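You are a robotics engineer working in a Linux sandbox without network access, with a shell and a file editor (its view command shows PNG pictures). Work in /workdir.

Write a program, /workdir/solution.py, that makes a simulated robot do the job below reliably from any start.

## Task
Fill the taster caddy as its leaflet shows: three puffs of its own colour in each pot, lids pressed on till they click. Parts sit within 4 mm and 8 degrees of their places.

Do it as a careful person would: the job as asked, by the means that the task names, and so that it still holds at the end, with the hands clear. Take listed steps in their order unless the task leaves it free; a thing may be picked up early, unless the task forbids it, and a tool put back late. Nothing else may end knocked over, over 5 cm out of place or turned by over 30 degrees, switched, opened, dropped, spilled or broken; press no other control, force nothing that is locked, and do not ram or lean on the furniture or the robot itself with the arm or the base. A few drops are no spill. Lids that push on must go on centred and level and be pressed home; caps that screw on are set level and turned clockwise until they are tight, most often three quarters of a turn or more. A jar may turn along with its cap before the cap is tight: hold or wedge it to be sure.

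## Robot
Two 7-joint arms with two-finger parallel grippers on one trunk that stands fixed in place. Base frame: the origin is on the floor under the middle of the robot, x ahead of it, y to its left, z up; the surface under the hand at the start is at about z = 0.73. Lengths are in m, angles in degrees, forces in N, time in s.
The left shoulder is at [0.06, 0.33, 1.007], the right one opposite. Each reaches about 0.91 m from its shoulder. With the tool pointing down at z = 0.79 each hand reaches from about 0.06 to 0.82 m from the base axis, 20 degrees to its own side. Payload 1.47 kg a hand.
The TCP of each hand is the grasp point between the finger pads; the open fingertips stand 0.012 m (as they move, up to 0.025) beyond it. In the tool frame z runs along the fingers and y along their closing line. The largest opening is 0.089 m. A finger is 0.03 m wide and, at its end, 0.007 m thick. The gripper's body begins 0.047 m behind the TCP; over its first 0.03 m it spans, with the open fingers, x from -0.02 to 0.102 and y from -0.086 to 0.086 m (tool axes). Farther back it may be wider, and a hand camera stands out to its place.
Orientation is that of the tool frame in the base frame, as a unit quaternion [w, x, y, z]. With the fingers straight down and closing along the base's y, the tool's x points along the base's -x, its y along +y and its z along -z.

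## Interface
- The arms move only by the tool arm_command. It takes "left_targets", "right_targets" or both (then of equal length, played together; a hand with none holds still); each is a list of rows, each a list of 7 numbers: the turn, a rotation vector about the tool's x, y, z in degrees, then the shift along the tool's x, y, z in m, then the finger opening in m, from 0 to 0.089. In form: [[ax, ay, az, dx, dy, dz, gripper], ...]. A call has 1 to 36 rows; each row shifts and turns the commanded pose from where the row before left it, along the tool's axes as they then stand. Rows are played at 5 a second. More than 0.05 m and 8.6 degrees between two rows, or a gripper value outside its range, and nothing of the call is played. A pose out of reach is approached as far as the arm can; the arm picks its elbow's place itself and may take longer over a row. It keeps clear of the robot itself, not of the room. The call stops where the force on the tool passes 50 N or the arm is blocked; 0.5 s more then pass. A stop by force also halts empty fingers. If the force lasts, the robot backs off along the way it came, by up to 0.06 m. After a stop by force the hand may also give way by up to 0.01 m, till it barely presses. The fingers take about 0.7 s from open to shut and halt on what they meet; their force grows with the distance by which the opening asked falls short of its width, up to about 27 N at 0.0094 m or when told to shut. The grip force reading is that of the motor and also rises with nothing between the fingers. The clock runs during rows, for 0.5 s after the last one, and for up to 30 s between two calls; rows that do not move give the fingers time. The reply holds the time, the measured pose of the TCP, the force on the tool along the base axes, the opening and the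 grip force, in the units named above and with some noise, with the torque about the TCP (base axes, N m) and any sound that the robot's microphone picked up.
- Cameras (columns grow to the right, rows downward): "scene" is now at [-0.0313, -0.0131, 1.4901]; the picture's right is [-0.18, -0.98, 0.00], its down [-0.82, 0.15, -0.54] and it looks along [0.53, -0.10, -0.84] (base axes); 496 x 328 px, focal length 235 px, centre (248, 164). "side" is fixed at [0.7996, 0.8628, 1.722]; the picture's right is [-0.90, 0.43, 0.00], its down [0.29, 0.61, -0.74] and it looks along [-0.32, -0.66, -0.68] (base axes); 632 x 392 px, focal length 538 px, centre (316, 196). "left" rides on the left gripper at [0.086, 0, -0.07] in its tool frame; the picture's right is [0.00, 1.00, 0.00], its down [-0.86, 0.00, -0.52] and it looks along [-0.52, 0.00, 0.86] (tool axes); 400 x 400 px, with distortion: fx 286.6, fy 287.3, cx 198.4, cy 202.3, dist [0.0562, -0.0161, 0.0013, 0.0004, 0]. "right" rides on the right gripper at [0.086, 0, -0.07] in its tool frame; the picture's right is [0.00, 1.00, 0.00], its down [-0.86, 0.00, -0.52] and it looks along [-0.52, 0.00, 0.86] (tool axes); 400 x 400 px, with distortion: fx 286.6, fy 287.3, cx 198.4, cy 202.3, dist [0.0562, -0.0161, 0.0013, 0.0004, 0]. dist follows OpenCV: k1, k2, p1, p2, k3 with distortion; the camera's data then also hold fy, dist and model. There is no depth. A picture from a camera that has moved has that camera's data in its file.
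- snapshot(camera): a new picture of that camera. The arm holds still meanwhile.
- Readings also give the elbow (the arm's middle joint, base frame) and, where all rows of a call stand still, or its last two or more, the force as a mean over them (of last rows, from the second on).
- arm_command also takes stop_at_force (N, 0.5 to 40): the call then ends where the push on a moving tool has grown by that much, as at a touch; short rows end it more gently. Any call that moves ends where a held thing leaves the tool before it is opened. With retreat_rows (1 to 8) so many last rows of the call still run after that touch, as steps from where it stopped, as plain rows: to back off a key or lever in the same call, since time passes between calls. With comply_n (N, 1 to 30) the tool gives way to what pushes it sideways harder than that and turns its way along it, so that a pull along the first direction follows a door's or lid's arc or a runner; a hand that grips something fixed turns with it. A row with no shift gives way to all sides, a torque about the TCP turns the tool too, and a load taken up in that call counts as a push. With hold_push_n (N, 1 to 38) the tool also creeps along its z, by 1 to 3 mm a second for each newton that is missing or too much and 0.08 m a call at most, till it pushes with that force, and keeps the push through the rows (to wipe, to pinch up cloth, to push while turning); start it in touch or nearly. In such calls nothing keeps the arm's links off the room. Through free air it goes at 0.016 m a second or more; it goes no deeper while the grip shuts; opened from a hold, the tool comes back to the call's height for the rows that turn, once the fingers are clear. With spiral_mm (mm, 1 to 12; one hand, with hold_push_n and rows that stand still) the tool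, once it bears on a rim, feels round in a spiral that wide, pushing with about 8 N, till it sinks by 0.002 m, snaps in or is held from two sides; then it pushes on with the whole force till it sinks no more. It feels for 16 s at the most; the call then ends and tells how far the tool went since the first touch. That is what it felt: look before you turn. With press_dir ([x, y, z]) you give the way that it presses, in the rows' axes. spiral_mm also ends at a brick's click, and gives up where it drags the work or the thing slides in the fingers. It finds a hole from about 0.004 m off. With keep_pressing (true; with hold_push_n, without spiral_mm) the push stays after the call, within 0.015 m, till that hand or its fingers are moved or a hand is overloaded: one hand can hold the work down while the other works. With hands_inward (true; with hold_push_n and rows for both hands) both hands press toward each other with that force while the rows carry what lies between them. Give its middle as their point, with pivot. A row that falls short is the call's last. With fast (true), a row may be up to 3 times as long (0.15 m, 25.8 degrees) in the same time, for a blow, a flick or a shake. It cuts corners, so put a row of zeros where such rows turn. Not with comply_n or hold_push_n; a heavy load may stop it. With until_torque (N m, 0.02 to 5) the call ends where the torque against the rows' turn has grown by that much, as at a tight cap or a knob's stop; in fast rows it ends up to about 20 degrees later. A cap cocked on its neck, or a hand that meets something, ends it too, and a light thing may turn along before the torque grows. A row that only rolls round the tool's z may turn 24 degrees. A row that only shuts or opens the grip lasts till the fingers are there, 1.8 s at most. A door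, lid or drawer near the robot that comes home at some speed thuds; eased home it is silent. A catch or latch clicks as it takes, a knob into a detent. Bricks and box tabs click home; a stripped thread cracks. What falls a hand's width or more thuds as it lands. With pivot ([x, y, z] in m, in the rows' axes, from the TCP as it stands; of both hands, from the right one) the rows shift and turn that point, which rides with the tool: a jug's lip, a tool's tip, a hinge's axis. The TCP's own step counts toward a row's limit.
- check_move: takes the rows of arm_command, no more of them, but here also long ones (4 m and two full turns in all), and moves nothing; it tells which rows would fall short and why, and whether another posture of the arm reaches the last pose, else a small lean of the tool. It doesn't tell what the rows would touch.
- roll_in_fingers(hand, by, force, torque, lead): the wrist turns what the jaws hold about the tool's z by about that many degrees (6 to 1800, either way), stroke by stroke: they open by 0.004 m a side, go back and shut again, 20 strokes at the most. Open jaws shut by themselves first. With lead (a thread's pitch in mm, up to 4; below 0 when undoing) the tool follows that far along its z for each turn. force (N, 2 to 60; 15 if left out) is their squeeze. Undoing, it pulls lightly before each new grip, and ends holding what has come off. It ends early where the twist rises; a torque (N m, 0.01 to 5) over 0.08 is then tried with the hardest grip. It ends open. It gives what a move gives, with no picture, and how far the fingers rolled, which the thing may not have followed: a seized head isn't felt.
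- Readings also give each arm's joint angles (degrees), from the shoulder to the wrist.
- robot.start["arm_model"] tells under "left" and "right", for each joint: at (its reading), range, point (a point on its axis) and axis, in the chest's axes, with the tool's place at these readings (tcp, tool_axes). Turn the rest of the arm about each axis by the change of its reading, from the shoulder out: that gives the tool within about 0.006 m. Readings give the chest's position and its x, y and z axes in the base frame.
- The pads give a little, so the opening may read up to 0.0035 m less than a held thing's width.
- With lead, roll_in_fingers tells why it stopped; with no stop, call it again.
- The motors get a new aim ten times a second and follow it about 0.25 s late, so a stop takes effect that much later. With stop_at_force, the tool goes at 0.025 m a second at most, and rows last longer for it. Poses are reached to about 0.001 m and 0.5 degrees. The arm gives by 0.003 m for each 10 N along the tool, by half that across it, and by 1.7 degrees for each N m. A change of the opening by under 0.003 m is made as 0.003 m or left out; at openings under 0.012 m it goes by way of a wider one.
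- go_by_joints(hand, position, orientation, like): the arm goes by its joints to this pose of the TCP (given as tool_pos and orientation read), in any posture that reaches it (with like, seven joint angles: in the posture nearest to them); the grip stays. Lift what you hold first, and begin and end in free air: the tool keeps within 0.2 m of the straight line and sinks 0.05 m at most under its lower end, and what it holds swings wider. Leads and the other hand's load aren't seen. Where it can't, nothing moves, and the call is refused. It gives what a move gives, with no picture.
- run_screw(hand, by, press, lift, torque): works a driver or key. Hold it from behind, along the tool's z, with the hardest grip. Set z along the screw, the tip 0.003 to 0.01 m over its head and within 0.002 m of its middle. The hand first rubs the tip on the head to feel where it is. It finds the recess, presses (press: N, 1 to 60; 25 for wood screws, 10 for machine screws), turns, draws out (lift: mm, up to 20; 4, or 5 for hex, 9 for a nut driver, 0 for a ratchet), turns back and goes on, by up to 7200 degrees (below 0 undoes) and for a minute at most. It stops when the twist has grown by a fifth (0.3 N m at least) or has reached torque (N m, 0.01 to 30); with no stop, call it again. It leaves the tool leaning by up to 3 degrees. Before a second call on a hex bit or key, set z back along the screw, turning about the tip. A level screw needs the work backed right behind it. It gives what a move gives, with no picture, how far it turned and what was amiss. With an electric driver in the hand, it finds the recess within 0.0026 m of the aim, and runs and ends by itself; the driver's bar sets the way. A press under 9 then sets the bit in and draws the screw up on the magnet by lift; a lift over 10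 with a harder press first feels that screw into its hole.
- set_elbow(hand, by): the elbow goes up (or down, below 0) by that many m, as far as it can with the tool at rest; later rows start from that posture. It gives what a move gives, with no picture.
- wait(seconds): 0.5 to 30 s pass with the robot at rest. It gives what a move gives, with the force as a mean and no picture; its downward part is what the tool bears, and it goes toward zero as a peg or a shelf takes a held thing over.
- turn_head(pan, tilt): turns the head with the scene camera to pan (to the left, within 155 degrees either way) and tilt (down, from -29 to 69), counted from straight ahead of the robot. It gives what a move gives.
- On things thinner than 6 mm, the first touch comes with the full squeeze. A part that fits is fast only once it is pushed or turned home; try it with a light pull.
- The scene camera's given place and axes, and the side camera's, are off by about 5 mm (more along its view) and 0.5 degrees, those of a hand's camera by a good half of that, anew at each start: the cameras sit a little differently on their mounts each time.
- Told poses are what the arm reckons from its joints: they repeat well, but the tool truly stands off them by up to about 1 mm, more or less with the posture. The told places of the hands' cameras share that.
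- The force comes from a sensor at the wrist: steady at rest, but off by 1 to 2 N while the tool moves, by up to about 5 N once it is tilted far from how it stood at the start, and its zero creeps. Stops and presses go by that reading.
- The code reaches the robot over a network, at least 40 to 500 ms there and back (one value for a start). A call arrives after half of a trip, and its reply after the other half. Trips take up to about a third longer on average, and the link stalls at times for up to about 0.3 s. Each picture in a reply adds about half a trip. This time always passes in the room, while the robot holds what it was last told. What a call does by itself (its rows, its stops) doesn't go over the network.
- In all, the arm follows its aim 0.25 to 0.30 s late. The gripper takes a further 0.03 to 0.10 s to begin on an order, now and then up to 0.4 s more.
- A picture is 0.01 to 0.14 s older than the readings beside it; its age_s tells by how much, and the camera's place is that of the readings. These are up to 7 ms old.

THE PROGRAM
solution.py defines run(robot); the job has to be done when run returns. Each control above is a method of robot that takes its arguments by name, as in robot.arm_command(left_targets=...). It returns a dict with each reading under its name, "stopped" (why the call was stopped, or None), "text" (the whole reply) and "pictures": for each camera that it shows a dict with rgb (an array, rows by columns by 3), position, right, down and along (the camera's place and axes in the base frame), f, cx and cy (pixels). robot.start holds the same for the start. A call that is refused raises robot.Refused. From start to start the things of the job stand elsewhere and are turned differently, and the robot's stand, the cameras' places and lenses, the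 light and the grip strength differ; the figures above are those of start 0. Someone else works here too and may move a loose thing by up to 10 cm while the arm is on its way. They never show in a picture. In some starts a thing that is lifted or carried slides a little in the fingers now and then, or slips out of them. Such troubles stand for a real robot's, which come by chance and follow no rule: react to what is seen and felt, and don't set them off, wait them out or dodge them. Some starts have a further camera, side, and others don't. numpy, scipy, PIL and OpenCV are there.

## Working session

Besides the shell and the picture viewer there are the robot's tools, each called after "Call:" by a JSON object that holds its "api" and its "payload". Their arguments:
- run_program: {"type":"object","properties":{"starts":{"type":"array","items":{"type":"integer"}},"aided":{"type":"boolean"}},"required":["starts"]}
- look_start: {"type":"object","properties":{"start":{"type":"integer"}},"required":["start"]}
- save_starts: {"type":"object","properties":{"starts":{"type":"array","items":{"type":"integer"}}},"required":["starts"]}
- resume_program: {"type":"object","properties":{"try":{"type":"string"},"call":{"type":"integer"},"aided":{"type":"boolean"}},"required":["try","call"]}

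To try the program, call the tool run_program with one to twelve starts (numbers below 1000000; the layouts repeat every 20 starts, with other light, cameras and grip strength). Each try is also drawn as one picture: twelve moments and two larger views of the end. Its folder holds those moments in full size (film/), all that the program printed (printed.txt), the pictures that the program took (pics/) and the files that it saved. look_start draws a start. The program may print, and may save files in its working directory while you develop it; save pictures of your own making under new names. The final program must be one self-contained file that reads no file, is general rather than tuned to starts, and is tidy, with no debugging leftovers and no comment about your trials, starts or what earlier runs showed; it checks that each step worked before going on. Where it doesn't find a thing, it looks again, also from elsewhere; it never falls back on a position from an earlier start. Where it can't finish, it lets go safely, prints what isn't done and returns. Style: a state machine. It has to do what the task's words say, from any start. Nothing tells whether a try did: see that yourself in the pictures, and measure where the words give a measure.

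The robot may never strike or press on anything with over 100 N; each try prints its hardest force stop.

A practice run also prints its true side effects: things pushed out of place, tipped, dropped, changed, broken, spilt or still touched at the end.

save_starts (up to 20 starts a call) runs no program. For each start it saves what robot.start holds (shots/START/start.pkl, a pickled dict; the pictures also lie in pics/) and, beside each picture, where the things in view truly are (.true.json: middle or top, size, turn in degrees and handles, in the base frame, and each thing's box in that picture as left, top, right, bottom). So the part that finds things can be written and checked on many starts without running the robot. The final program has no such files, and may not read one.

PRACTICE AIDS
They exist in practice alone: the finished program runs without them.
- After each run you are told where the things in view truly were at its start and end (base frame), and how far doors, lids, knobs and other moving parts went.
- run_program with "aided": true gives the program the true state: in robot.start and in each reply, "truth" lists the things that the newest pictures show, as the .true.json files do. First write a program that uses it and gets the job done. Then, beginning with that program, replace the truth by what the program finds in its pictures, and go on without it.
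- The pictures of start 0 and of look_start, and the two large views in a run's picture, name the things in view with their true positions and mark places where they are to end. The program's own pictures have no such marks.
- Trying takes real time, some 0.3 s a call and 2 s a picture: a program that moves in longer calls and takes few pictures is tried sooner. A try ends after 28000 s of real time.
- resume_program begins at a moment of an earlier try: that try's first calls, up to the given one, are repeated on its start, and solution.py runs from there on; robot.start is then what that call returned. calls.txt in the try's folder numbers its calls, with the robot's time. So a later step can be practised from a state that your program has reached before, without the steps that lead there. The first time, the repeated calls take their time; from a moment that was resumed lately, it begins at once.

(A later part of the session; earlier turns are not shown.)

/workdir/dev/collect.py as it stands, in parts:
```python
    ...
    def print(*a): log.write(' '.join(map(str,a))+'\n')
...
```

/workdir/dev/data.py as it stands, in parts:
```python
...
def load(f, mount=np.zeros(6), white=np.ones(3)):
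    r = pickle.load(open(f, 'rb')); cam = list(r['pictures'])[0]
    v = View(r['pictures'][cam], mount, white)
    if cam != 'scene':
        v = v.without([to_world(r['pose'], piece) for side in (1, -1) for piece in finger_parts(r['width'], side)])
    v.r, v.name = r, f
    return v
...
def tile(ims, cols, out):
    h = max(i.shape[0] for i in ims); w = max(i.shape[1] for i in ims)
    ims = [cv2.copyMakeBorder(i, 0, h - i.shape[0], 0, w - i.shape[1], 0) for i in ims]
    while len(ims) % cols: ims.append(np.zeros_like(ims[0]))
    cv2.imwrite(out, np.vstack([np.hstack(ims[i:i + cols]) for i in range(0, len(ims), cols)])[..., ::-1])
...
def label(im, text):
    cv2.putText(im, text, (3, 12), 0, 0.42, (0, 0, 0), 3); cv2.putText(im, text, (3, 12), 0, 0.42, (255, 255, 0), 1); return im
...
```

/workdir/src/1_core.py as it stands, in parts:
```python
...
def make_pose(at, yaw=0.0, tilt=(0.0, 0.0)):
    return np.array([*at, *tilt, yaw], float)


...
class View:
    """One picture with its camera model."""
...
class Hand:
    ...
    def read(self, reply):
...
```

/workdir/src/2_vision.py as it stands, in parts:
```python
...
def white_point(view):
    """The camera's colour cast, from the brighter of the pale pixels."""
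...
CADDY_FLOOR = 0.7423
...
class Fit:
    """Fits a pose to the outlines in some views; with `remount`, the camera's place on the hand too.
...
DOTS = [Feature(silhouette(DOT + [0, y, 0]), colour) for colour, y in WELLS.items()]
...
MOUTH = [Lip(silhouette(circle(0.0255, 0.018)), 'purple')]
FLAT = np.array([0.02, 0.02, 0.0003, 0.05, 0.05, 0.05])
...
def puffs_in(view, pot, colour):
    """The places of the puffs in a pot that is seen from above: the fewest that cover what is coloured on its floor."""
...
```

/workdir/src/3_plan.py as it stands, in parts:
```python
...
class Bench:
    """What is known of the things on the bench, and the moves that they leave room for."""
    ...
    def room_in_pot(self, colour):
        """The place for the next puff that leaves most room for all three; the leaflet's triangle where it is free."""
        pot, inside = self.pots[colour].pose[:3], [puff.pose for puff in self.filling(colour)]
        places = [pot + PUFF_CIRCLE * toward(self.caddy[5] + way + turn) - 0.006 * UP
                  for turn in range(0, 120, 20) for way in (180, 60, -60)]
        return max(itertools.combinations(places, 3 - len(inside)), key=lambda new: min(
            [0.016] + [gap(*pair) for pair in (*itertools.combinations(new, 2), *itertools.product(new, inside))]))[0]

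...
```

Call:
{"api": "run_program", "payload": {"starts": [100,101,102,103,104,105,106,107,108,109,110,111], "aided": false}}

```text
start 100: the program ran to its end; ended at 1009 s after 667 calls; force stops 0; side effects: none; picture: runs/032_start100/film.png
truly, at the start (base frame, m): cheese pot middle [0.376, -0.424, 0.753], turned 148.0 degrees; cheese puff middle [0.44, 0.357, 0.75], turned 48.0 degrees; cheese puff middle [0.399, 0.305, 0.75], turned -173.0 degrees; cheese puff middle [0.467, 0.319, 0.75], turned 59.0 degrees; chilli pot middle [0.591, -0.352, 0.756], turned 142.0 degrees; chilli puff middle [0.431, 0.292, 0.75], turned 155.0 degrees; chilli puff middle [0.414, 0.247, 0.75], turned 119.0 degrees; chilli puff middle [0.472, 0.275, 0.75], turned -62.0 degrees; seaweed pot middle [0.383, -0.345, 0.756], turned -90.0 degrees; seaweed puff middle [0.501, 0.344, 0.75], turned 173.0 degrees; seaweed puff middle [0.521, 0.285, 0.75], turned 153.0 degrees; seaweed puff middle [0.48, 0.233, 0.75], turned -161.0 degrees; taster sign middle [0.574, -0.23, 0.773], turned -90.0 degrees; yellow pot lid middle [0.31, -0.02, 0.743], turned -166.0 degrees; red pot lid middle [0.473, -0.192, 0.743], turned 165.0 degrees; green pot lid middle [0.466, -0.354, 0.743], turned -45.0 degrees
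truly, at the end (base frame, m): cheese pot middle [0.476, 0.097, 0.76], turned -142.0 degrees; cheese puff middle [0.479, 0.109, 0.754], turned -24.0 degrees; cheese puff middle [0.466, 0.096, 0.754], turned 80.0 degrees; cheese puff middle [0.48, 0.086, 0.754], turned 23.0 degrees; chilli pot middle [0.477, 0.021, 0.76], turned -178.0 degrees; chilli puff middle [0.472, 0.03, 0.754], turned 129.0 degrees; chilli puff middle [0.474, 0.013, 0.753], turned -55.0 degrees; chilli puff middle [0.488, 0.02, 0.754], turned -124.0 degrees; seaweed pot middle [0.476, -0.056, 0.76], turned -59.0 degrees; seaweed puff middle [0.481, -0.066, 0.753], turned 116.0 degrees; seaweed puff middle [0.481, -0.045, 0.754], turned -5.0 degrees; seaweed puff middle [0.465, -0.06, 0.754], turned 96.0 degrees; taster sign middle [0.532, 0.021, 0.777], turned -90.0 degrees; yellow pot lid middle [0.476, 0.097, 0.775], turned -146.0 degrees; red pot lid middle [0.477, 0.021, 0.775], turned 175.0 degrees; green pot lid middle [0.476, -0.056, 0.775], turned -15.0 degrees
The caddy is filled.

start 101: the program ran to its end; ended at 957 s after 615 calls; force stops 0; side effects: none; picture: runs/032_start101/film.png
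truly, at the start (base frame, m): cheese pot middle [0.451, -0.245, 0.756], turned -147.0 degrees; cheese puff middle [0.59, 0.257, 0.75], turned 48.0 degrees; cheese puff middle [0.549, 0.205, 0.75], turned -173.0 degrees; cheese puff middle [0.617, 0.219, 0.75], turned 59.0 degrees; chilli pot middle [0.454, -0.445, 0.756], turned -28.0 degrees; chilli puff middle [0.581, 0.192, 0.75], turned 155.0 degrees; chilli puff middle [0.564, 0.147, 0.75], turned 119.0 degrees; chilli puff middle [0.622, 0.175, 0.75], turned -62.0 degrees; seaweed pot middle [0.553, -0.465, 0.756], turned 142.0 degrees; seaweed puff middle [0.651, 0.244, 0.75], turned 173.0 degrees; seaweed puff middle [0.671, 0.184, 0.75], turned 153.0 degrees; seaweed puff middle [0.63, 0.133, 0.75], turned -161.0 degrees; taster sign middle [0.724, -0.33, 0.773], turned -90.0 degrees; yellow pot lid middle [0.66, -0.291, 0.743], turned 50.0 degrees; red pot lid middle [0.781, -0.418, 0.742], turned -7.0 degrees; green pot lid middle [0.633, -0.445, 0.743], turned -90.0 degrees
truly, at the end (base frame, m): cheese pot middle [0.626, -0.005, 0.76], turned -127.0 degrees; cheese puff middle [0.619, -0.015, 0.755], turned -131.0 degrees; cheese puff middle [0.636, -0.007, 0.753], turned -117.0 degrees; cheese puff middle [0.617, 0.004, 0.753], turned -35.0 degrees; chilli pot middle [0.627, -0.08, 0.76], turned 12.0 degrees; chilli puff middle [0.638, -0.086, 0.753], turned -23.0 degrees; chilli puff middle [0.629, -0.07, 0.753], turned -32.0 degrees; chilli puff middle [0.615, -0.083, 0.754], turned -28.0 degrees; seaweed pot middle [0.627, -0.156, 0.76], turned -178.0 degrees; seaweed puff middle [0.631, -0.147, 0.754], turned -51.0 degrees; seaweed puff middle [0.617, -0.151, 0.754], turned -20.0 degrees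; seaweed puff middle [0.629, -0.165, 0.753], turned -19.0 degrees; taster sign middle [0.724, -0.33, 0.773], turned -90.0 degrees; yellow pot lid middle [0.626, -0.005, 0.775], turned 51.0 degrees; red pot lid middle [0.827, -0.5, 0.735], turned -43.0 degrees; green pot lid middle [0.633, -0.445, 0.743], turned -90.0 degrees
GRASP, the red lid: it is no longer there
GRASP, the red lid: no way to grip it
GRASP, the red lid: no way to grip it
GRASP, the red lid: no way to grip it
GRASP, the red lid: no way to grip it
GRASP, the red lid: no way to grip it
GRASP, the red lid: no way to grip it
GRASP, the red lid: no way to grip it
GRASP, the red lid: no way to grip it
Not in place: the red lid, the green lid, the sign

start 102: the program ran to its end; ended at 819 s after 667 calls; force stops 0; side effects: none; picture: runs/032_start102/film.png
truly, at the start (base frame, m): cheese pot middle [0.667, -0.4, 0.756], turned 133.0 degrees; cheese puff middle [0.54, 0.357, 0.75], turned 48.0 degrees; cheese puff middle [0.499, 0.305, 0.75], turned -173.0 degrees; cheese puff middle [0.567, 0.319, 0.75], turned 59.0 degrees; chilli pot middle [0.42, 0.014, 0.756], turned 56.0 degrees; chilli puff middle [0.531, 0.292, 0.75], turned 155.0 degrees; chilli puff middle [0.514, 0.247, 0.75], turned 119.0 degrees; chilli puff middle [0.572, 0.275, 0.75], turned -62.0 degrees; seaweed pot middle [0.475, -0.27, 0.756], turned 60.0 degrees; seaweed puff middle [0.601, 0.344, 0.75], turned 173.0 degrees; seaweed puff middle [0.621, 0.285, 0.75], turned 153.0 degrees; seaweed puff middle [0.58, 0.233, 0.75], turned -161.0 degrees; taster sign middle [0.674, -0.23, 0.773], turned -90.0 degrees; yellow pot lid middle [0.651, -0.147, 0.743], turned -1.0 degrees; red pot lid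 middle [0.399, -0.092, 0.743], turned -115.0 degrees; green pot lid middle [0.53, -0.367, 0.743], turned 132.0 degrees
truly, at the end (base frame, m): cheese pot middle [0.575, 0.096, 0.76], turned -177.0 degrees; cheese puff middle [0.563, 0.095, 0.754], turned 150.0 degrees; cheese puff middle [0.58, 0.106, 0.754], turned 77.0 degrees; cheese puff middle [0.58, 0.088, 0.753], turned 163.0 degrees; chilli pot middle [0.575, 0.02, 0.76], turned 44.0 degrees; chilli puff middle [0.58, 0.011, 0.754], turned 121.0 degrees; chilli puff middle [0.564, 0.019, 0.754], turned 98.0 degrees; chilli puff middle [0.574, 0.031, 0.756], turned -11.0 degrees; seaweed pot middle [0.576, -0.055, 0.76], turned 82.0 degrees; seaweed puff middle [0.569, -0.047, 0.753], turned -168.0 degrees; seaweed puff middle [0.569, -0.063, 0.755], turned -9.0 degrees; seaweed puff middle [0.586, -0.051, 0.753], turned 35.0 degrees; taster sign middle [0.631, 0.021, 0.777], turned -90.0 degrees; yellow pot lid middle [0.575, 0.096, 0.775], turned 20.0 degrees; red pot lid middle [0.575, 0.02, 0.775], turned -125.0 degrees; green pot lid middle [0.576, -0.055, 0.775], turned 163.0 degrees
The caddy is filled.

start 103: the program ran to its end; ended at 893 s after 702 calls; force stops 0; side effects: none; picture: runs/032_start103/film.png
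truly, at the start (base frame, m): cheese pot middle [0.303, -0.138, 0.756], turned 70.0 degrees; cheese puff middle [0.44, 0.457, 0.75], turned 48.0 degrees; cheese puff middle [0.399, 0.405, 0.75], turned -173.0 degrees; cheese puff middle [0.467, 0.419, 0.75], turned 59.0 degrees; chilli pot middle [0.596, -0.208, 0.756], turned 99.0 degrees; chilli puff middle [0.431, 0.392, 0.75], turned 155.0 degrees; chilli puff middle [0.414, 0.347, 0.75], turned 119.0 degrees; chilli puff middle [0.472, 0.375, 0.75], turned -62.0 degrees; seaweed pot middle [0.401, -0.195, 0.756], turned 93.0 degrees; seaweed puff middle [0.501, 0.444, 0.75], turned 173.0 degrees; seaweed puff middle [0.522, 0.385, 0.75], turned 153.0 degrees; seaweed puff middle [0.48, 0.333, 0.75], turned -161.0 degrees; taster sign middle [0.574, -0.13, 0.773], turned -90.0 degrees; yellow pot lid middle [0.424, -0.083, 0.743], turned -11.0 degrees; red pot lid middle [0.52, -0.145, 0.743], turned -174.0 degrees; green pot lid middle [0.483, -0.245, 0.743], turned -90.0 degrees
truly, at the end (base frame, m): cheese pot middle [0.476, 0.197, 0.76], turned 81.0 degrees; cheese puff middle [0.487, 0.195, 0.754], turned 145.0 degrees; cheese puff middle [0.473, 0.186, 0.753], turned 57.0 degrees; cheese puff middle [0.473, 0.207, 0.754], turned 47.0 degrees; chilli pot middle [0.476, 0.119, 0.76], turned 130.0 degrees; chilli puff middle [0.465, 0.124, 0.754], turned 65.0 degrees; chilli puff middle [0.483, 0.126, 0.753], turned 7.0 degrees; chilli puff middle [0.475, 0.108, 0.753], turned 96.0 degrees; seaweed pot middle [0.475, 0.044, 0.76], turned 104.0 degrees; seaweed puff middle [0.486, 0.038, 0.753], turned 152.0 degrees; seaweed puff middle [0.473, 0.055, 0.753], turned -67.0 degrees; seaweed puff middle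 [0.468, 0.034, 0.754], turned 141.0 degrees; taster sign middle [0.535, 0.121, 0.777], turned -90.0 degrees; yellow pot lid middle [0.476, 0.197, 0.775], turned 19.0 degrees; red pot lid middle [0.476, 0.119, 0.775], turned 156.0 degrees; green pot lid middle [0.475, 0.044, 0.775], turned -70.0 degrees
The caddy is filled.

start 104: the program ran to its end; ended at 884 s after 659 calls; force stops 0; side effects: none; picture: runs/032_start104/film.png
truly, at the start (base frame, m): cheese pot middle [0.392, -0.036, 0.756], turned 36.0 degrees; cheese puff middle [0.49, 0.407, 0.75], turned 48.0 degrees; cheese puff middle [0.449, 0.355, 0.75], turned -173.0 degrees; cheese puff middle [0.517, 0.369, 0.75], turned 59.0 degrees; chilli pot middle [0.403, -0.129, 0.756], turned -60.0 degrees; chilli puff middle [0.481, 0.342, 0.75], turned 155.0 degrees; chilli puff middle [0.464, 0.297, 0.75], turned 119.0 degrees; chilli puff middle [0.522, 0.325, 0.75], turned -62.0 degrees; seaweed pot middle [0.444, -0.31, 0.756], turned -73.0 degrees; seaweed puff middle [0.551, 0.394, 0.75], turned 173.0 degrees; seaweed puff middle [0.572, 0.335, 0.75], turned 153.0 degrees; seaweed puff middle [0.53, 0.283, 0.75], turned -161.0 degrees; taster sign middle [0.624, -0.18, 0.773], turned -90.0 degrees; yellow pot lid middle [0.649, -0.303, 0.743], turned 146.0 degrees; red pot lid middle [0.533, -0.205, 0.743], turned -90.0 degrees; green pot lid middle [0.533, -0.295, 0.743], turned -90.0 degrees
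truly, at the end (base frame, m): cheese pot middle [0.526, 0.147, 0.76], turned 66.0 degrees; cheese puff middle [0.524, 0.14, 0.754], turned 176.0 degrees; cheese puff middle [0.535, 0.153, 0.753], turned -71.0 degrees; cheese puff middle [0.518, 0.154, 0.754], turned 48.0 degrees; chilli pot middle [0.527, 0.069, 0.76], turned -61.0 degrees; chilli puff middle [0.528, 0.058, 0.753], turned 47.0 degrees; chilli puff middle [0.531, 0.079, 0.754], turned 95.0 degrees; chilli puff middle [0.516, 0.07, 0.754], turned -112.0 degrees; seaweed pot middle [0.525, -0.006, 0.76], turned -43.0 degrees; seaweed puff middle [0.518, 0.0, 0.754], turned 82.0 degrees; seaweed puff middle [0.529, -0.017, 0.753], turned 100.0 degrees; seaweed puff middle [0.535, 0.0, 0.753], turned 12.0 degrees; taster sign middle [0.582, 0.07, 0.777], turned -90.0 degrees; yellow pot lid middle [0.526, 0.147, 0.775], turned 167.0 degrees; red pot lid middle [0.527, 0.069, 0.775], turned -80.0 degrees; green pot lid middle [0.525, -0.006, 0.775], turned -59.0 degrees
The caddy is filled.

start 105: the program ran to its end; ended at 972 s after 692 calls; force stops 0; side effects: none; picture: runs/032_start105/film.png
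truly, at the start (base frame, m): cheese pot middle [0.311, -0.159, 0.756], turned 158.0 degrees; cheese puff middle [0.44, 0.457, 0.75], turned 49.0 degrees; cheese puff middle [0.399, 0.405, 0.75], turned -173.0 degrees; cheese puff middle [0.467, 0.419, 0.75], turned 59.0 degrees; chilli pot middle [0.402, -0.146, 0.756], turned -112.0 degrees; chilli puff middle [0.431, 0.392, 0.75], turned 155.0 degrees; chilli puff middle [0.414, 0.347, 0.75], turned 119.0 degrees; chilli puff middle [0.472, 0.375, 0.75], turned -62.0 degrees; seaweed pot middle [0.377, -0.266, 0.756], turned -109.0 degrees; seaweed puff middle [0.501, 0.444, 0.75], turned 173.0 degrees; seaweed puff middle [0.521, 0.385, 0.75], turned 153.0 degrees; seaweed puff middle [0.48, 0.333, 0.75], turned -161.0 degrees; taster sign middle [0.574, -0.13, 0.773], turned -90.0 degrees; yellow pot lid middle [0.632, -0.157, 0.741], turned -77.0 degrees; red pot lid middle [0.506, -0.162, 0.743], turned 111.0 degrees; green pot lid middle [0.483, -0.245, 0.743], turned -90.0 degrees
truly, at the end (base frame, m): cheese pot middle [0.476, 0.197, 0.76], turned 179.0 degrees; cheese puff middle [0.483, 0.192, 0.753], turned 28.0 degrees; cheese puff middle [0.476, 0.206, 0.753], turned 117.0 degrees; cheese puff middle [0.463, 0.195, 0.754], turned -101.0 degrees; chilli pot middle [0.476, 0.119, 0.76], turned -112.0 degrees; chilli puff middle [0.48, 0.128, 0.754], turned 101.0 degrees; chilli puff middle [0.474, 0.109, 0.753], turned 121.0 degrees; chilli puff middle [0.464, 0.122, 0.754], turned 139.0 degrees; seaweed pot middle [0.476, 0.043, 0.76], turned -79.0 degrees; seaweed puff middle [0.486, 0.041, 0.753], turned 23.0 degrees; seaweed puff middle [0.472, 0.033, 0.753], turned 39.0 degrees; seaweed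 puff middle [0.466, 0.049, 0.753], turned 140.0 degrees; taster sign middle [0.532, 0.12, 0.777], turned -90.0 degrees; yellow pot lid middle [0.476, 0.197, 0.775], turned -66.0 degrees; red pot lid middle [0.476, 0.119, 0.775], turned 91.0 degrees; green pot lid middle [0.476, 0.043, 0.775], turned -71.0 degrees
The caddy is filled.

start 106: the program ran to its end; ended at 899 s after 682 calls; force stops 0; side effects: none; picture: runs/032_start106/film.png
truly, at the start (base frame, m): cheese pot middle [0.296, -0.063, 0.756], turned 46.0 degrees; cheese puff middle [0.39, 0.457, 0.75], turned 48.0 degrees; cheese puff middle [0.349, 0.405, 0.75], turned -173.0 degrees; cheese puff middle [0.417, 0.419, 0.75], turned 59.0 degrees; chilli pot middle [0.549, -0.028, 0.756], turned 142.0 degrees; chilli puff middle [0.381, 0.392, 0.75], turned 155.0 degrees; chilli puff middle [0.364, 0.347, 0.75], turned 119.0 degrees; chilli puff middle [0.422, 0.375, 0.75], turned -62.0 degrees; seaweed pot middle [0.303, -0.162, 0.756], turned 14.0 degrees; seaweed puff middle [0.451, 0.444, 0.75], turned 173.0 degrees; seaweed puff middle [0.472, 0.385, 0.75], turned 153.0 degrees; seaweed puff middle [0.43, 0.333, 0.75], turned -161.0 degrees; taster sign middle [0.524, -0.13, 0.773], turned -90.0 degrees; yellow pot lid middle [0.241, -0.248, 0.743], turned 54.0 degrees; red pot lid middle [0.421, -0.054, 0.743], turned -179.0 degrees; green pot lid middle [0.433, -0.245, 0.743], turned -90.0 degrees
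truly, at the end (base frame, m): cheese pot middle [0.426, 0.197, 0.76], turned 85.0 degrees; cheese puff middle [0.415, 0.197, 0.754], turned -27.0 degrees; cheese puff middle [0.431, 0.206, 0.754], turned 85.0 degrees; cheese puff middle [0.43, 0.188, 0.754], turned 48.0 degrees; chilli pot middle [0.426, 0.12, 0.76], turned 152.0 degrees; chilli puff middle [0.431, 0.112, 0.754], turned 103.0 degrees; chilli puff middle [0.43, 0.128, 0.754], turned 95.0 degrees; chilli puff middle [0.416, 0.12, 0.754], turned -144.0 degrees; seaweed pot middle [0.427, 0.045, 0.76], turned 15.0 degrees; seaweed puff middle [0.435, 0.045, 0.753], turned 61.0 degrees; seaweed puff middle [0.421, 0.054, 0.754], turned -4.0 degrees; seaweed puff middle [0.421, 0.036, 0.754], turned 119.0 degrees; taster sign middle [0.48, 0.12, 0.777], turned -90.0 degrees; yellow pot lid middle [0.426, 0.197, 0.775], turned 103.0 degrees; red pot lid middle [0.426, 0.12, 0.775], turned 162.0 degrees; green pot lid middle [0.427, 0.045, 0.775], turned -71.0 degrees
The caddy is filled.

start 107: the program ran to its end; ended at 874 s after 697 calls; force stops 0; side effects: none; picture: runs/032_start107/film.png
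truly, at the start (base frame, m): cheese pot middle [0.23, 0.096, 0.753], turned 84.0 degrees; cheese puff middle [0.39, 0.407, 0.75], turned 48.0 degrees; cheese puff middle [0.349, 0.355, 0.75], turned -173.0 degrees; cheese puff middle [0.417, 0.369, 0.75], turned 59.0 degrees; chilli pot middle [0.279, -0.132, 0.756], turned 39.0 degrees; chilli puff middle [0.381, 0.342, 0.75], turned 155.0 degrees; chilli puff middle [0.364, 0.297, 0.75], turned 119.0 degrees; chilli puff middle [0.422, 0.325, 0.75], turned -62.0 degrees; seaweed pot middle [0.362, -0.283, 0.756], turned 178.0 degrees; seaweed puff middle [0.451, 0.394, 0.75], turned 173.0 degrees; seaweed puff middle [0.472, 0.335, 0.75], turned 153.0 degrees; seaweed puff middle [0.43, 0.283, 0.75], turned -161.0 degrees; taster sign middle [0.524, -0.18, 0.773], turned -90.0 degrees; yellow pot lid middle [0.256, -0.014, 0.743], turned -62.0 degrees; red pot lid middle [0.433, -0.205, 0.743], turned -90.0 degrees; green pot lid middle [0.433, -0.295, 0.743], turned -90.0 degrees
truly, at the end (base frame, m): cheese pot middle [0.425, 0.146, 0.76], turned 112.0 degrees; cheese puff middle [0.417, 0.153, 0.753], turned -147.0 degrees; cheese puff middle [0.435, 0.15, 0.753], turned 89.0 degrees; cheese puff middle [0.422, 0.136, 0.753], turned 132.0 degrees; chilli pot middle [0.426, 0.07, 0.76], turned 29.0 degrees; chilli puff middle [0.414, 0.071, 0.754], turned 45.0 degrees; chilli puff middle [0.426, 0.08, 0.754], turned 101.0 degrees; chilli puff middle [0.433, 0.064, 0.753], turned -148.0 degrees; seaweed pot middle [0.426, -0.007, 0.76], turned -173.0 degrees; seaweed puff middle [0.435, -0.001, 0.753], turned 100.0 degrees; seaweed puff middle [0.422, -0.017, 0.754], turned -65.0 degrees; seaweed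 puff middle [0.418, 0.0, 0.754], turned 119.0 degrees; taster sign middle [0.482, 0.07, 0.777], turned -90.0 degrees; yellow pot lid middle [0.425, 0.146, 0.775], turned -32.0 degrees; red pot lid middle [0.426, 0.07, 0.775], turned -90.0 degrees; green pot lid middle [0.426, -0.007, 0.775], turned -71.0 degrees
GRASP, the red lid: it is no longer there
The caddy is filled.

start 108: the program ran to its end; ended at 1097 s after 677 calls; force stops 0; side effects: none; picture: runs/032_start108/film.png
truly, at the start (base frame, m): cheese pot middle [0.32, 0.093, 0.756], turned -2.0 degrees; cheese puff middle [0.44, 0.357, 0.75], turned 48.0 degrees; cheese puff middle [0.399, 0.305, 0.75], turned -173.0 degrees; cheese puff middle [0.467, 0.319, 0.75], turned 59.0 degrees; chilli pot middle [0.636, -0.292, 0.753], turned 165.0 degrees; chilli puff middle [0.431, 0.292, 0.75], turned 155.0 degrees; chilli puff middle [0.414, 0.247, 0.75], turned 119.0 degrees; chilli puff middle [0.472, 0.275, 0.75], turned -62.0 degrees; seaweed pot middle [0.349, -0.369, 0.756], turned -145.0 degrees; seaweed puff middle [0.501, 0.344, 0.75], turned 173.0 degrees; seaweed puff middle [0.521, 0.285, 0.75], turned 153.0 degrees; seaweed puff middle [0.48, 0.233, 0.75], turned -161.0 degrees; taster sign middle [0.574, -0.23, 0.773], turned -90.0 degrees; yellow pot lid middle [0.313, 0.002, 0.743], turned 59.0 degrees; red pot lid middle [0.47, -0.221, 0.743], turned 165.0 degrees; green pot lid middle [0.483, -0.345, 0.743], turned -90.0 degrees
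truly, at the end (base frame, m): cheese pot middle [0.477, 0.096, 0.76], turned 7.0 degrees; cheese puff middle [0.482, 0.105, 0.754], turned -41.0 degrees; cheese puff middle [0.482, 0.087, 0.754], turned 74.0 degrees; cheese puff middle [0.466, 0.096, 0.754], turned 70.0 degrees; chilli pot middle [0.476, 0.02, 0.76], turned -163.0 degrees; chilli puff middle [0.483, 0.012, 0.753], turned -125.0 degrees; chilli puff middle [0.476, 0.029, 0.754], turned 67.0 degrees; chilli puff middle [0.464, 0.018, 0.754], turned -37.0 degrees; seaweed pot middle [0.476, -0.056, 0.76], turned -104.0 degrees; seaweed puff middle [0.466, -0.062, 0.754], turned -54.0 degrees; seaweed puff middle [0.484, -0.065, 0.754], turned 0.0 degrees; seaweed puff middle [0.478, -0.046, 0.753], turned -137.0 degrees; taster sign middle [0.533, 0.02, 0.777], turned -90.0 degrees; yellow pot lid middle [0.477, 0.096, 0.775], turned 79.0 degrees; red pot lid middle [0.476, 0.02, 0.775], turned -176.0 degrees; green pot lid middle [0.476, -0.056, 0.775], turned -60.0 degrees
The caddy is filled.

start 109: the program ran to its end; ended at 1063 s after 691 calls; force stops 0; side effects: none; picture: runs/032_start109/film.png
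truly, at the start (base frame, m): cheese pot middle [0.324, -0.472, 0.753], turned -108.0 degrees; cheese puff middle [0.44, 0.307, 0.75], turned 48.0 degrees; cheese puff middle [0.399, 0.255, 0.75], turned -173.0 degrees; cheese puff middle [0.467, 0.269, 0.75], turned 59.0 degrees; chilli pot middle [0.554, -0.366, 0.756], turned 2.0 degrees; chilli puff middle [0.431, 0.242, 0.75], turned 155.0 degrees; chilli puff middle [0.414, 0.197, 0.75], turned 119.0 degrees; chilli puff middle [0.472, 0.225, 0.75], turned -62.0 degrees; seaweed pot middle [0.364, -0.386, 0.756], turned -142.0 degrees; seaweed puff middle [0.501, 0.294, 0.75], turned 173.0 degrees; seaweed puff middle [0.521, 0.235, 0.75], turned 153.0 degrees; seaweed puff middle [0.48, 0.183, 0.75], turned -161.0 degrees; taster sign middle [0.574, -0.28, 0.773], turned -90.0 degrees; yellow pot lid middle [0.334, -0.021, 0.743], turned 176.0 degrees; red pot lid middle [0.32, -0.301, 0.743], turned 93.0 degrees; green pot lid middle [0.483, -0.395, 0.743], turned -90.0 degrees
truly, at the end (base frame, m): cheese pot middle [0.476, 0.047, 0.76], turned -68.0 degrees; cheese puff middle [0.476, 0.036, 0.754], turned 91.0 degrees; cheese puff middle [0.464, 0.047, 0.754], turned 63.0 degrees; cheese puff middle [0.482, 0.053, 0.754], turned 33.0 degrees; chilli pot middle [0.475, -0.03, 0.76], turned 42.0 degrees; chilli puff middle [0.475, -0.04, 0.753], turned 148.0 degrees; chilli puff middle [0.485, -0.025, 0.753], turned 177.0 degrees; chilli puff middle [0.463, -0.029, 0.756], turned 154.0 degrees; seaweed pot middle [0.475, -0.106, 0.76], turned -95.0 degrees; seaweed puff middle [0.464, -0.106, 0.769], turned 176.0 degrees; seaweed puff middle [0.483, -0.115, 0.754], turned -40.0 degrees; seaweed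 puff middle [0.464, -0.107, 0.754], turned 86.0 degrees; taster sign middle [0.531, -0.031, 0.777], turned -90.0 degrees; yellow pot lid middle [0.476, 0.047, 0.775], turned -163.0 degrees; red pot lid middle [0.475, -0.03, 0.775], turned 114.0 degrees; green pot lid middle [0.475, -0.106, 0.775], turned -50.0 degrees
GRASP, the yellow pot: it is not between the fingers
CARRY, the green pot: it slipped out of the fingers
The caddy is filled.

start 110: the program ran to its end; ended at 1095 s after 687 calls; force stops 0; side effects: none; picture: runs/032_start110/film.png
truly, at the start (base frame, m): cheese pot middle [0.402, -0.065, 0.756], turned -56.0 degrees; cheese puff middle [0.49, 0.407, 0.75], turned 48.0 degrees; cheese puff middle [0.449, 0.355, 0.75], turned -173.0 degrees; cheese puff middle [0.517, 0.369, 0.75], turned 59.0 degrees; chilli pot middle [0.44, -0.172, 0.756], turned 143.0 degrees; chilli puff middle [0.481, 0.342, 0.75], turned 155.0 degrees; chilli puff middle [0.464, 0.297, 0.75], turned 119.0 degrees; chilli puff middle [0.522, 0.325, 0.75], turned -62.0 degrees; seaweed pot middle [0.433, -0.295, 0.756], turned -90.0 degrees; seaweed puff middle [0.551, 0.394, 0.75], turned 173.0 degrees; seaweed puff middle [0.572, 0.335, 0.75], turned 153.0 degrees; seaweed puff middle [0.53, 0.283, 0.75], turned -161.0 degrees; taster sign middle [0.624, -0.18, 0.773], turned -90.0 degrees; yellow pot lid middle [0.622, -0.269, 0.743], turned -85.0 degrees; red pot lid middle [0.354, -0.332, 0.743], turned 86.0 degrees; green pot lid middle [0.524, -0.288, 0.743], turned -36.0 degrees
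truly, at the end (base frame, m): cheese pot middle [0.526, 0.147, 0.76], turned -26.0 degrees; cheese puff middle [0.513, 0.145, 0.754], turned -17.0 degrees; cheese puff middle [0.53, 0.135, 0.754], turned -88.0 degrees; cheese puff middle [0.536, 0.15, 0.754], turned 48.0 degrees; chilli pot middle [0.527, 0.07, 0.76], turned 154.0 degrees; chilli puff middle [0.53, 0.066, 0.754], turned 111.0 degrees; chilli puff middle [0.515, 0.067, 0.754], turned 66.0 degrees; chilli puff middle [0.534, 0.081, 0.754], turned -16.0 degrees; seaweed pot middle [0.525, -0.006, 0.76], turned -69.0 degrees; seaweed puff middle [0.531, -0.015, 0.753], turned -168.0 degrees; seaweed puff middle [0.514, -0.01, 0.754], turned 1.0 degrees; seaweed puff middle [0.533, 0.002, 0.753], turned 100.0 degrees; taster sign middle [0.585, 0.07, 0.777], turned -90.0 degrees; yellow pot lid middle [0.526, 0.147, 0.775], turned 146.0 degrees; red pot lid middle [0.527, 0.07, 0.775], turned 117.0 degrees; green pot lid middle [0.525, -0.006, 0.775], turned -27.0 degrees
GRASP, the green lid: it is no longer there
The caddy is filled.

start 111: the program ran to its end; ended at 838 s after 689 calls; force stops 0; side effects: none; picture: runs/032_start111/film.png
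truly, at the start (base frame, m): cheese pot middle [0.426, -0.152, 0.756], turned 7.0 degrees; cheese puff middle [0.54, 0.357, 0.75], turned 48.0 degrees; cheese puff middle [0.499, 0.305, 0.75], turned -173.0 degrees; cheese puff middle [0.567, 0.319, 0.75], turned 59.0 degrees; chilli pot middle [0.419, -0.06, 0.756], turned -38.0 degrees; chilli puff middle [0.531, 0.292, 0.75], turned 155.0 degrees; chilli puff middle [0.514, 0.247, 0.75], turned 119.0 degrees; chilli puff middle [0.572, 0.275, 0.75], turned -62.0 degrees; seaweed pot middle [0.495, -0.366, 0.756], turned 61.0 degrees; seaweed puff middle [0.601, 0.344, 0.75], turned 173.0 degrees; seaweed puff middle [0.621, 0.285, 0.75], turned 153.0 degrees; seaweed puff middle [0.58, 0.233, 0.75], turned -161.0 degrees; taster sign middle [0.674, -0.23, 0.773], turned -90.0 degrees; yellow pot lid middle [0.663, -0.324, 0.743], turned 21.0 degrees; red pot lid middle [0.615, -0.16, 0.743], turned -125.0 degrees; green pot lid middle [0.524, -0.27, 0.743], turned 84.0 degrees
truly, at the end (base frame, m): cheese pot middle [0.575, 0.095, 0.76], turned 20.0 degrees; cheese puff middle [0.564, 0.1, 0.754], turned -26.0 degrees; cheese puff middle [0.573, 0.085, 0.753], turned 137.0 degrees; cheese puff middle [0.582, 0.101, 0.753], turned -13.0 degrees; chilli pot middle [0.575, 0.019, 0.76], turned -47.0 degrees; chilli puff middle [0.587, 0.022, 0.754], turned 108.0 degrees; chilli puff middle [0.571, 0.026, 0.753], turned 100.0 degrees; chilli puff middle [0.573, 0.008, 0.753], turned -17.0 degrees; seaweed pot middle [0.575, -0.057, 0.76], turned 91.0 degrees; seaweed puff middle [0.576, -0.066, 0.753], turned -23.0 degrees; seaweed puff middle [0.585, -0.051, 0.753], turned 8.0 degrees; seaweed puff middle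 [0.567, -0.048, 0.753], turned -62.0 degrees; taster sign middle [0.635, 0.019, 0.777], turned -90.0 degrees; yellow pot lid middle [0.575, 0.095, 0.775], turned 42.0 degrees; red pot lid middle [0.575, 0.019, 0.775], turned -114.0 degrees; green pot lid middle [0.575, -0.057, 0.775], turned 110.0 degrees
CARRY, the green lid: it slipped out of the fingers
The caddy is filled.
```

```bash
cd /workdir && ls runs/032_start109 runs/032_start109/pics | head -20; ls runs/032_start109/pics | wc -l; head -c 600 runs/032_start109/calls.txt; echo; grep -n snapshot runs/032_start109/calls.txt | awk '{print $1,$2,$3,$4,$5,$6}' | tail -45 | cut -c1-80
```

```text
runs/032_start109:
calls.txt
film
film.png
pics
printed.txt
solution.py

runs/032_start109/pics:
000_left.json
000_left.png
000_right.json
000_right.png
000_scene.json
000_scene.png
000_side.json
000_side.png
005_scene.json
005_scene.png
009_left.json
228
1 2.9 s arm_command
2 6.2 s arm_command
3 7.8 s turn_head
4 8.2 s snapshot
5 10.6 s check_move
6 14.7 s arm_command
7 15.1 s snapshot
8 15.8 s check_move
9 18.1 s arm_command
10 18.4 s snapshot
11 19.0 s check_move
12 23.5 s arm_command
13 23.9 s snapshot
14 24.5 s check_move
15 28.8 s arm_command
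16 29.1 s snapshot
17 29.7 s check_move
18 33.4 s arm_command
19 33.8 s snapshot
20 38.6 s arm_command
21 40.6 s set_elbow
22 41.0 s check_move
23 44.9 s arm_command
24 45.3 s snapshot
25 45.9 s check_move
26 48.2 s arm_command
27 48.6 s snapshot
28 49.2 s check_move
29 53.7 s arm_command
30 54.1 s s
363:363 563.8 s snapshot  
366:366 567.7 s snapshot  
369:369 572.0 s snapshot  
373:373 576.7 s snapshot  
382:382 590.7 s snapshot  
394:394 607.7 s snapshot  
397:397 611.4 s snapshot  
400:400 615.9 s snapshot  
404:404 620.8 s snapshot  
419:419 642.9 s snapshot  
432:432 661.6 s snapshot  
435:435 666.0 s snapshot  
438:438 670.5 s snapshot  
442:442 677.8 s snapshot  
454:454 697.5 s snapshot  
465:465 713.0 s snapshot  
468:468 717.5 s snapshot  
471:471 722.0 s snapshot  
475:475 727.1 s snapshot  
489:489 747.7 s snapshot  
501:501 764.5 s snapshot  
504:504 769.6 s snapshot  
507:507 773.1 s snapshot  
510:510 777.8 s snapshot  
514:514 786.7 s snapshot  
529:529 807.3 s snapshot  
538:538 821.8 s snapshot  
541:541 826.6 s snapshot  
559:559 854.4 s snapshot  
562:562 859.1 s snapshot  
566:566 865.6 s snapshot  
580:580 886.2 s snapshot  
592:592 904.3 s snapshot  
595:595 909.0 s snapshot  
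612:612 932.8 s snapshot  
615:615 937.5 s snapshot  
619:619 943.0 s snapshot  
629:629 958.3 s snapshot  
638:638 972.8 s snapshot  
641:641 977.5 s snapshot  
656:656 998.2 s snapshot  
659:659 1005.5 s snapshot  
677:677 1033.8 s snapshot  
687:687 1051.9 s snapshot  
690:690 1058.4 s snapshot  
```

View /workdir/runs/032_start101/film.png

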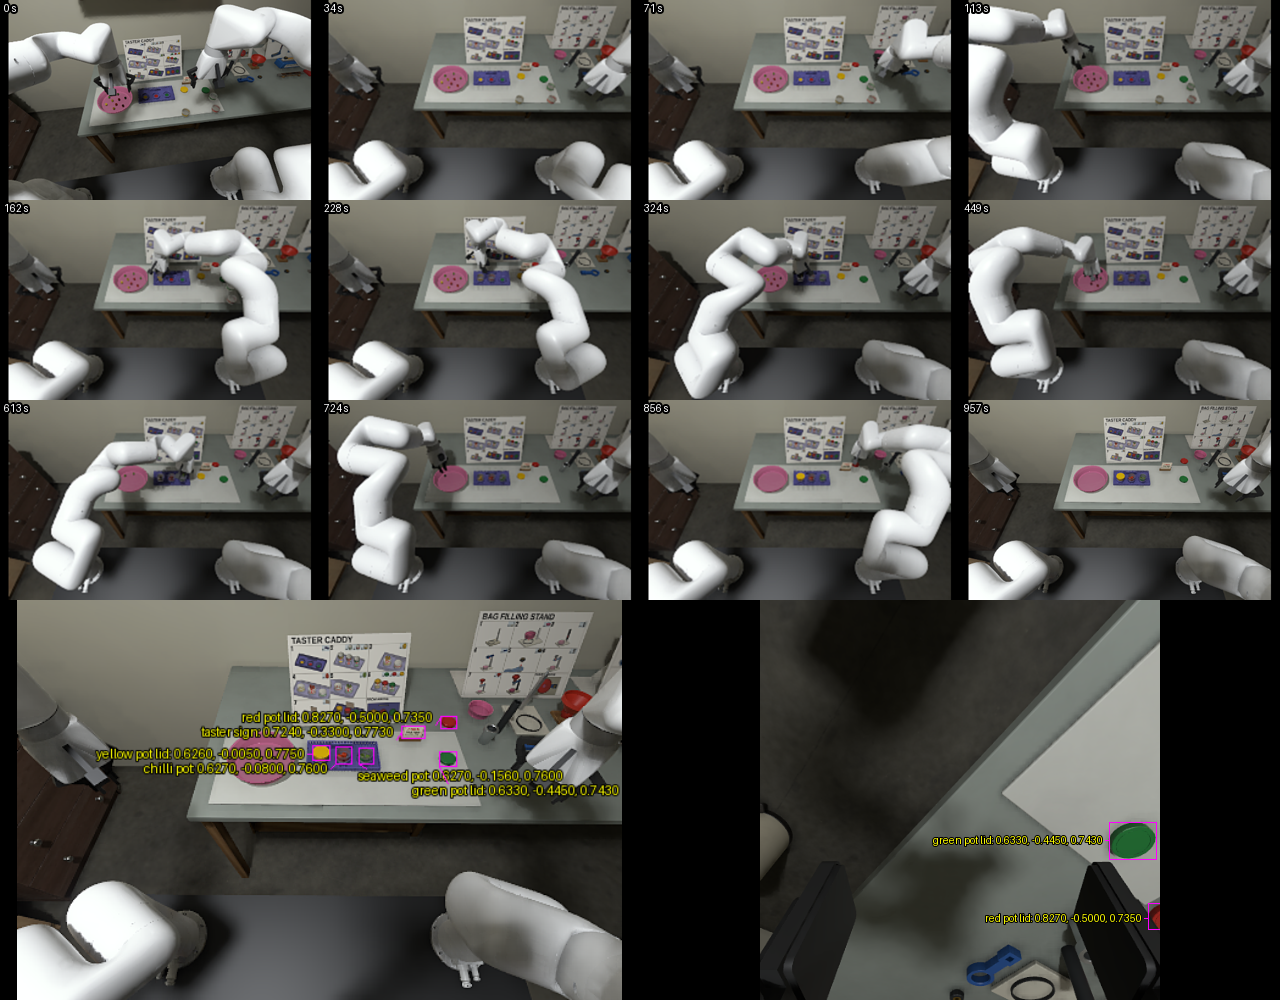

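```bash
cd /workdir && cat > dev/pics.py <<'E'
import sys,glob,json,cv2,numpy as np
exec(open('/workdir/dev/data.py').read())
run=sys.argv[1]; ns=[int(a) for a in sys.argv[2].split(',')]; cols=int(sys.argv[3]) if len(sys.argv)>3 else 4
ims=[]
for n in ns:
    f=glob.glob(f'/workdir/runs/{run}/pics/{n:03d}_*.png')[0]
    im=cv2.imread(f)[...,::-1].astype(float); im=np.clip(im*230/np.percentile(im,99),0,255).astype(np.uint8)
    ims.append(label(im[::-1,::-1].copy(),f.split('/')[-1]))
os.makedirs('/tmp/v',exist_ok=True); tile(ims,cols,'/tmp/v/m.png')
E
ls runs/032_start109/pics/*.png | xargs -n1 basename | tail -48 | tr '\n' ' '; python3 dev/pics.py 032_start109 420,455,490,508,511,530,539,542 4
```

```text
380_left.png 385_left.png 398_left.png 408_left.png 411_left.png 414_left.png 418_left.png 428_left.png 440_left.png 443_left.png 446_left.png 450_left.png 466_left.png 480_left.png 483_left.png 486_left.png 490_left.png 503_left.png 514_left.png 517_left.png 520_left.png 524_left.png 539_left.png 551_left.png 555_left.png 558_left.png 561_left.png 565_left.png 580_left.png 590_left.png 593_left.png 612_right.png 615_right.png 619_right.png 633_right.png 646_right.png 649_right.png 666_right.png 669_right.png 673_right.png 684_right.png 693_right.png 696_right.png 711_right.png 715_right.png 733_right.png 744_right.png 747_right.png Traceback (most recent call last):
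  File "/workdir/dev/pics.py", line 6, in <module>
    f=glob.glob(f'/workdir/runs/{run}/pics/{n:03d}_*.png')[0]
      ~~~~~~~~~~~~~~~~~~~~~~~~~~~~~~~~~~~~~~~~~~~~~~~~~~~~^^^
IndexError: list index out of range
```

```bash
cd /workdir && python3 dev/pics.py 032_start109 450,466,490,503,524,539,565,580 4
```

```text
(no output)
```

View /tmp/v/m.png

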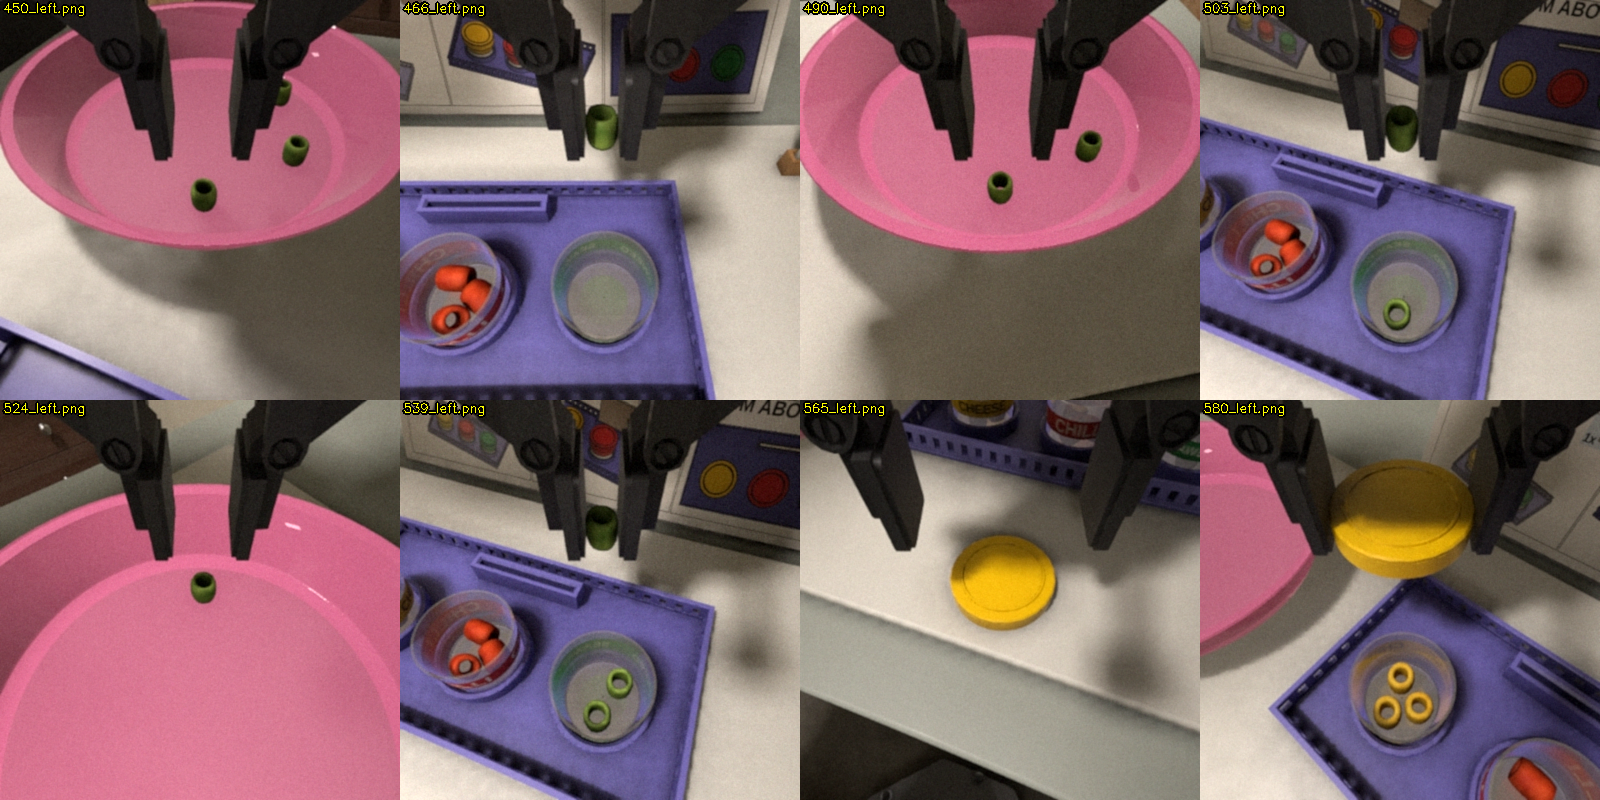

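```bash
cd /workdir && python3 dev/pics.py 032_start109 514,551,555,633,684,693 3; cat runs/032_start109/pics/539_left.json | head -c 900
```

```text
{"position": [0.4394, -0.1204, 0.9125], "right": [-0.3461, 0.9382, 0.0019], "down": [0.7877, 0.2894, 0.5439], "along": [0.5097, 0.1898, -0.8391], "f": 286.6, "cx": 198.4, "cy": 202.3, "fy": 287.3, "dist": [0.0562, -0.0161, 0.0013, 0.0004, 0], "model": "radial", "age_s": 0.101}
```

View /tmp/v/m.png

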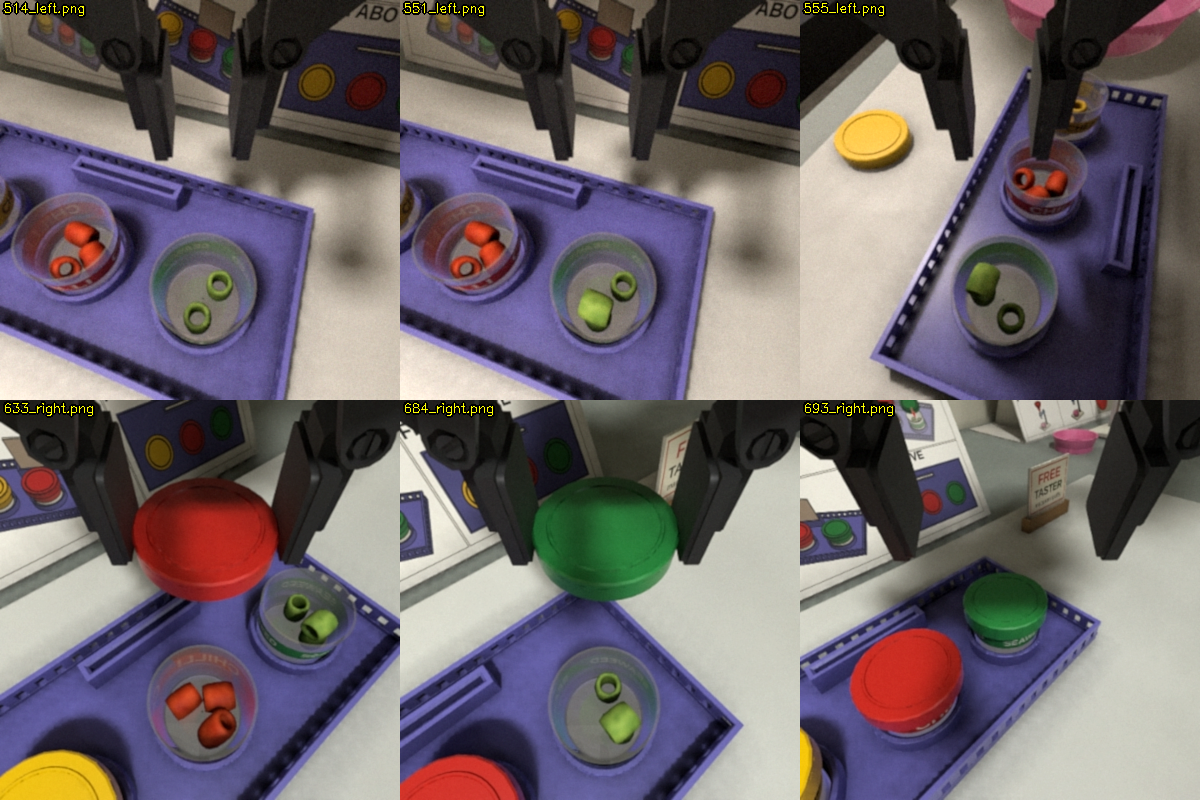

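```bash
cd /workdir && cat > /tmp/p.py <<'E'
import json
exec(open('dev/data.py').read())
run='runs/032_start109/pics/'
def V(n,mount=np.zeros(6),white=np.ones(3)):
    f=glob.glob(run+f'{n:03d}_*.png')[0]; d=json.load(open(f[:-3]+'json')); d['rgb']=cv2.imread(f)[...,::-1].copy(); return View(d,mount,white)
L=sorted(int(f.split('/')[-1][:3]) for f in glob.glob(run+'*_left.png'))[1:6]
w=white_point(V(L[0])); vs=[V(n,white=w) for n in L]
fit=Fit(DOTS,vs,make_pose([.476,-.03,CADDY_FLOOR]),[0.02,0.02,0.0007,0.1,0.1,5],0.01,remount=True); m=fit.mount
b=Bench(); b.caddy=make_pose([*fit.pose[:2],CADDY_FLOOR],fit.pose[5])
for n in (466,480,503,514,539,551,555):
    v=V(n,m,w); f=Fit(MOUTH,[v],make_pose([.475,-.106,.76]),FLAT,0.005); F=puffs_in(v,f.pose,'green')
    b.pots['green'].pose=f.pose
    for p in b.puffs: p.placed=False
    for p,q in zip(b.puffs[6:],F[:2]): p.placed=True; p.pose=q
    print(n,f.support.round(2),f.pose[:2].round(4),[((p-f.pose)[:2]*1e3).round(1) for p in F],'next',((b.room_in_pot('green')-f.pose[:3])*1e3).round(1))
E
python3 /tmp/p.py; sed -n 476,502p runs/032_start109/calls.txt | tr '\n' ';'; grep -h "IN " runs/026_start*/log.txt | awk '{print $NF, $(NF-1), $(NF-2)}' | wc -l
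```

```text
466 [0.82] [ 0.4756 -0.1069] [] next [-10.3  -0.1  -6. ]
480 [0.82] [ 0.4757 -0.1071] [array([-10.8,  -0.6])] next [ 5.1  9.  -6. ]
503 [0.86] [ 0.4755 -0.1072] [array([-10.8,  -0.4])] next [ 5.1  9.  -6. ]
514 [0.84] [ 0.4754 -0.1071] [array([ 7.8, -7. ]), array([-11.2,  -1.4])] next [ 5.1  9.  -6. ]
539 [0.84] [ 0.4758 -0.1069] [array([-11.2,  -1.3]), array([ 7.8, -7. ])] next [ 5.1  9.  -6. ]
551 [0.86] [ 0.4757 -0.1072] [array([-8.9,  0.9]), array([ 7.5, -9.2])] next [ 5.1  9.  -6. ]
555 [0.46] [ 0.476  -0.1074] [array([-11.5,  -2.5]), array([-11.4,   7.1]), array([ 7.3, -8.9])] next [ 5.1  9.  -6. ]
476 728.6 s arm_command;477 729.8 s arm_command;478 730.9 s arm_command;479 732.0 s arm_command;480 734.7 s arm_command;481 735.8 s arm_command;482 736.9 s arm_command;483 738.0 s arm_command;484 739.5 s arm_command;485 740.8 s arm_command;486 742.5 s arm_command;487 743.0 s check_move;488 747.3 s arm_command;489 747.7 s snapshot;490 748.3 s check_move;491 750.4 s arm_command;492 751.5 s arm_command;493 752.6 s arm_command;494 753.8 s arm_command;495 754.9 s arm_command;496 758.6 s arm_command;497 760.1 s arm_command;498 761.8 s arm_command;499 762.2 s check_move;500 764.1 s arm_command;501 764.5 s snapshot;502 765.1 s check_move;108
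```

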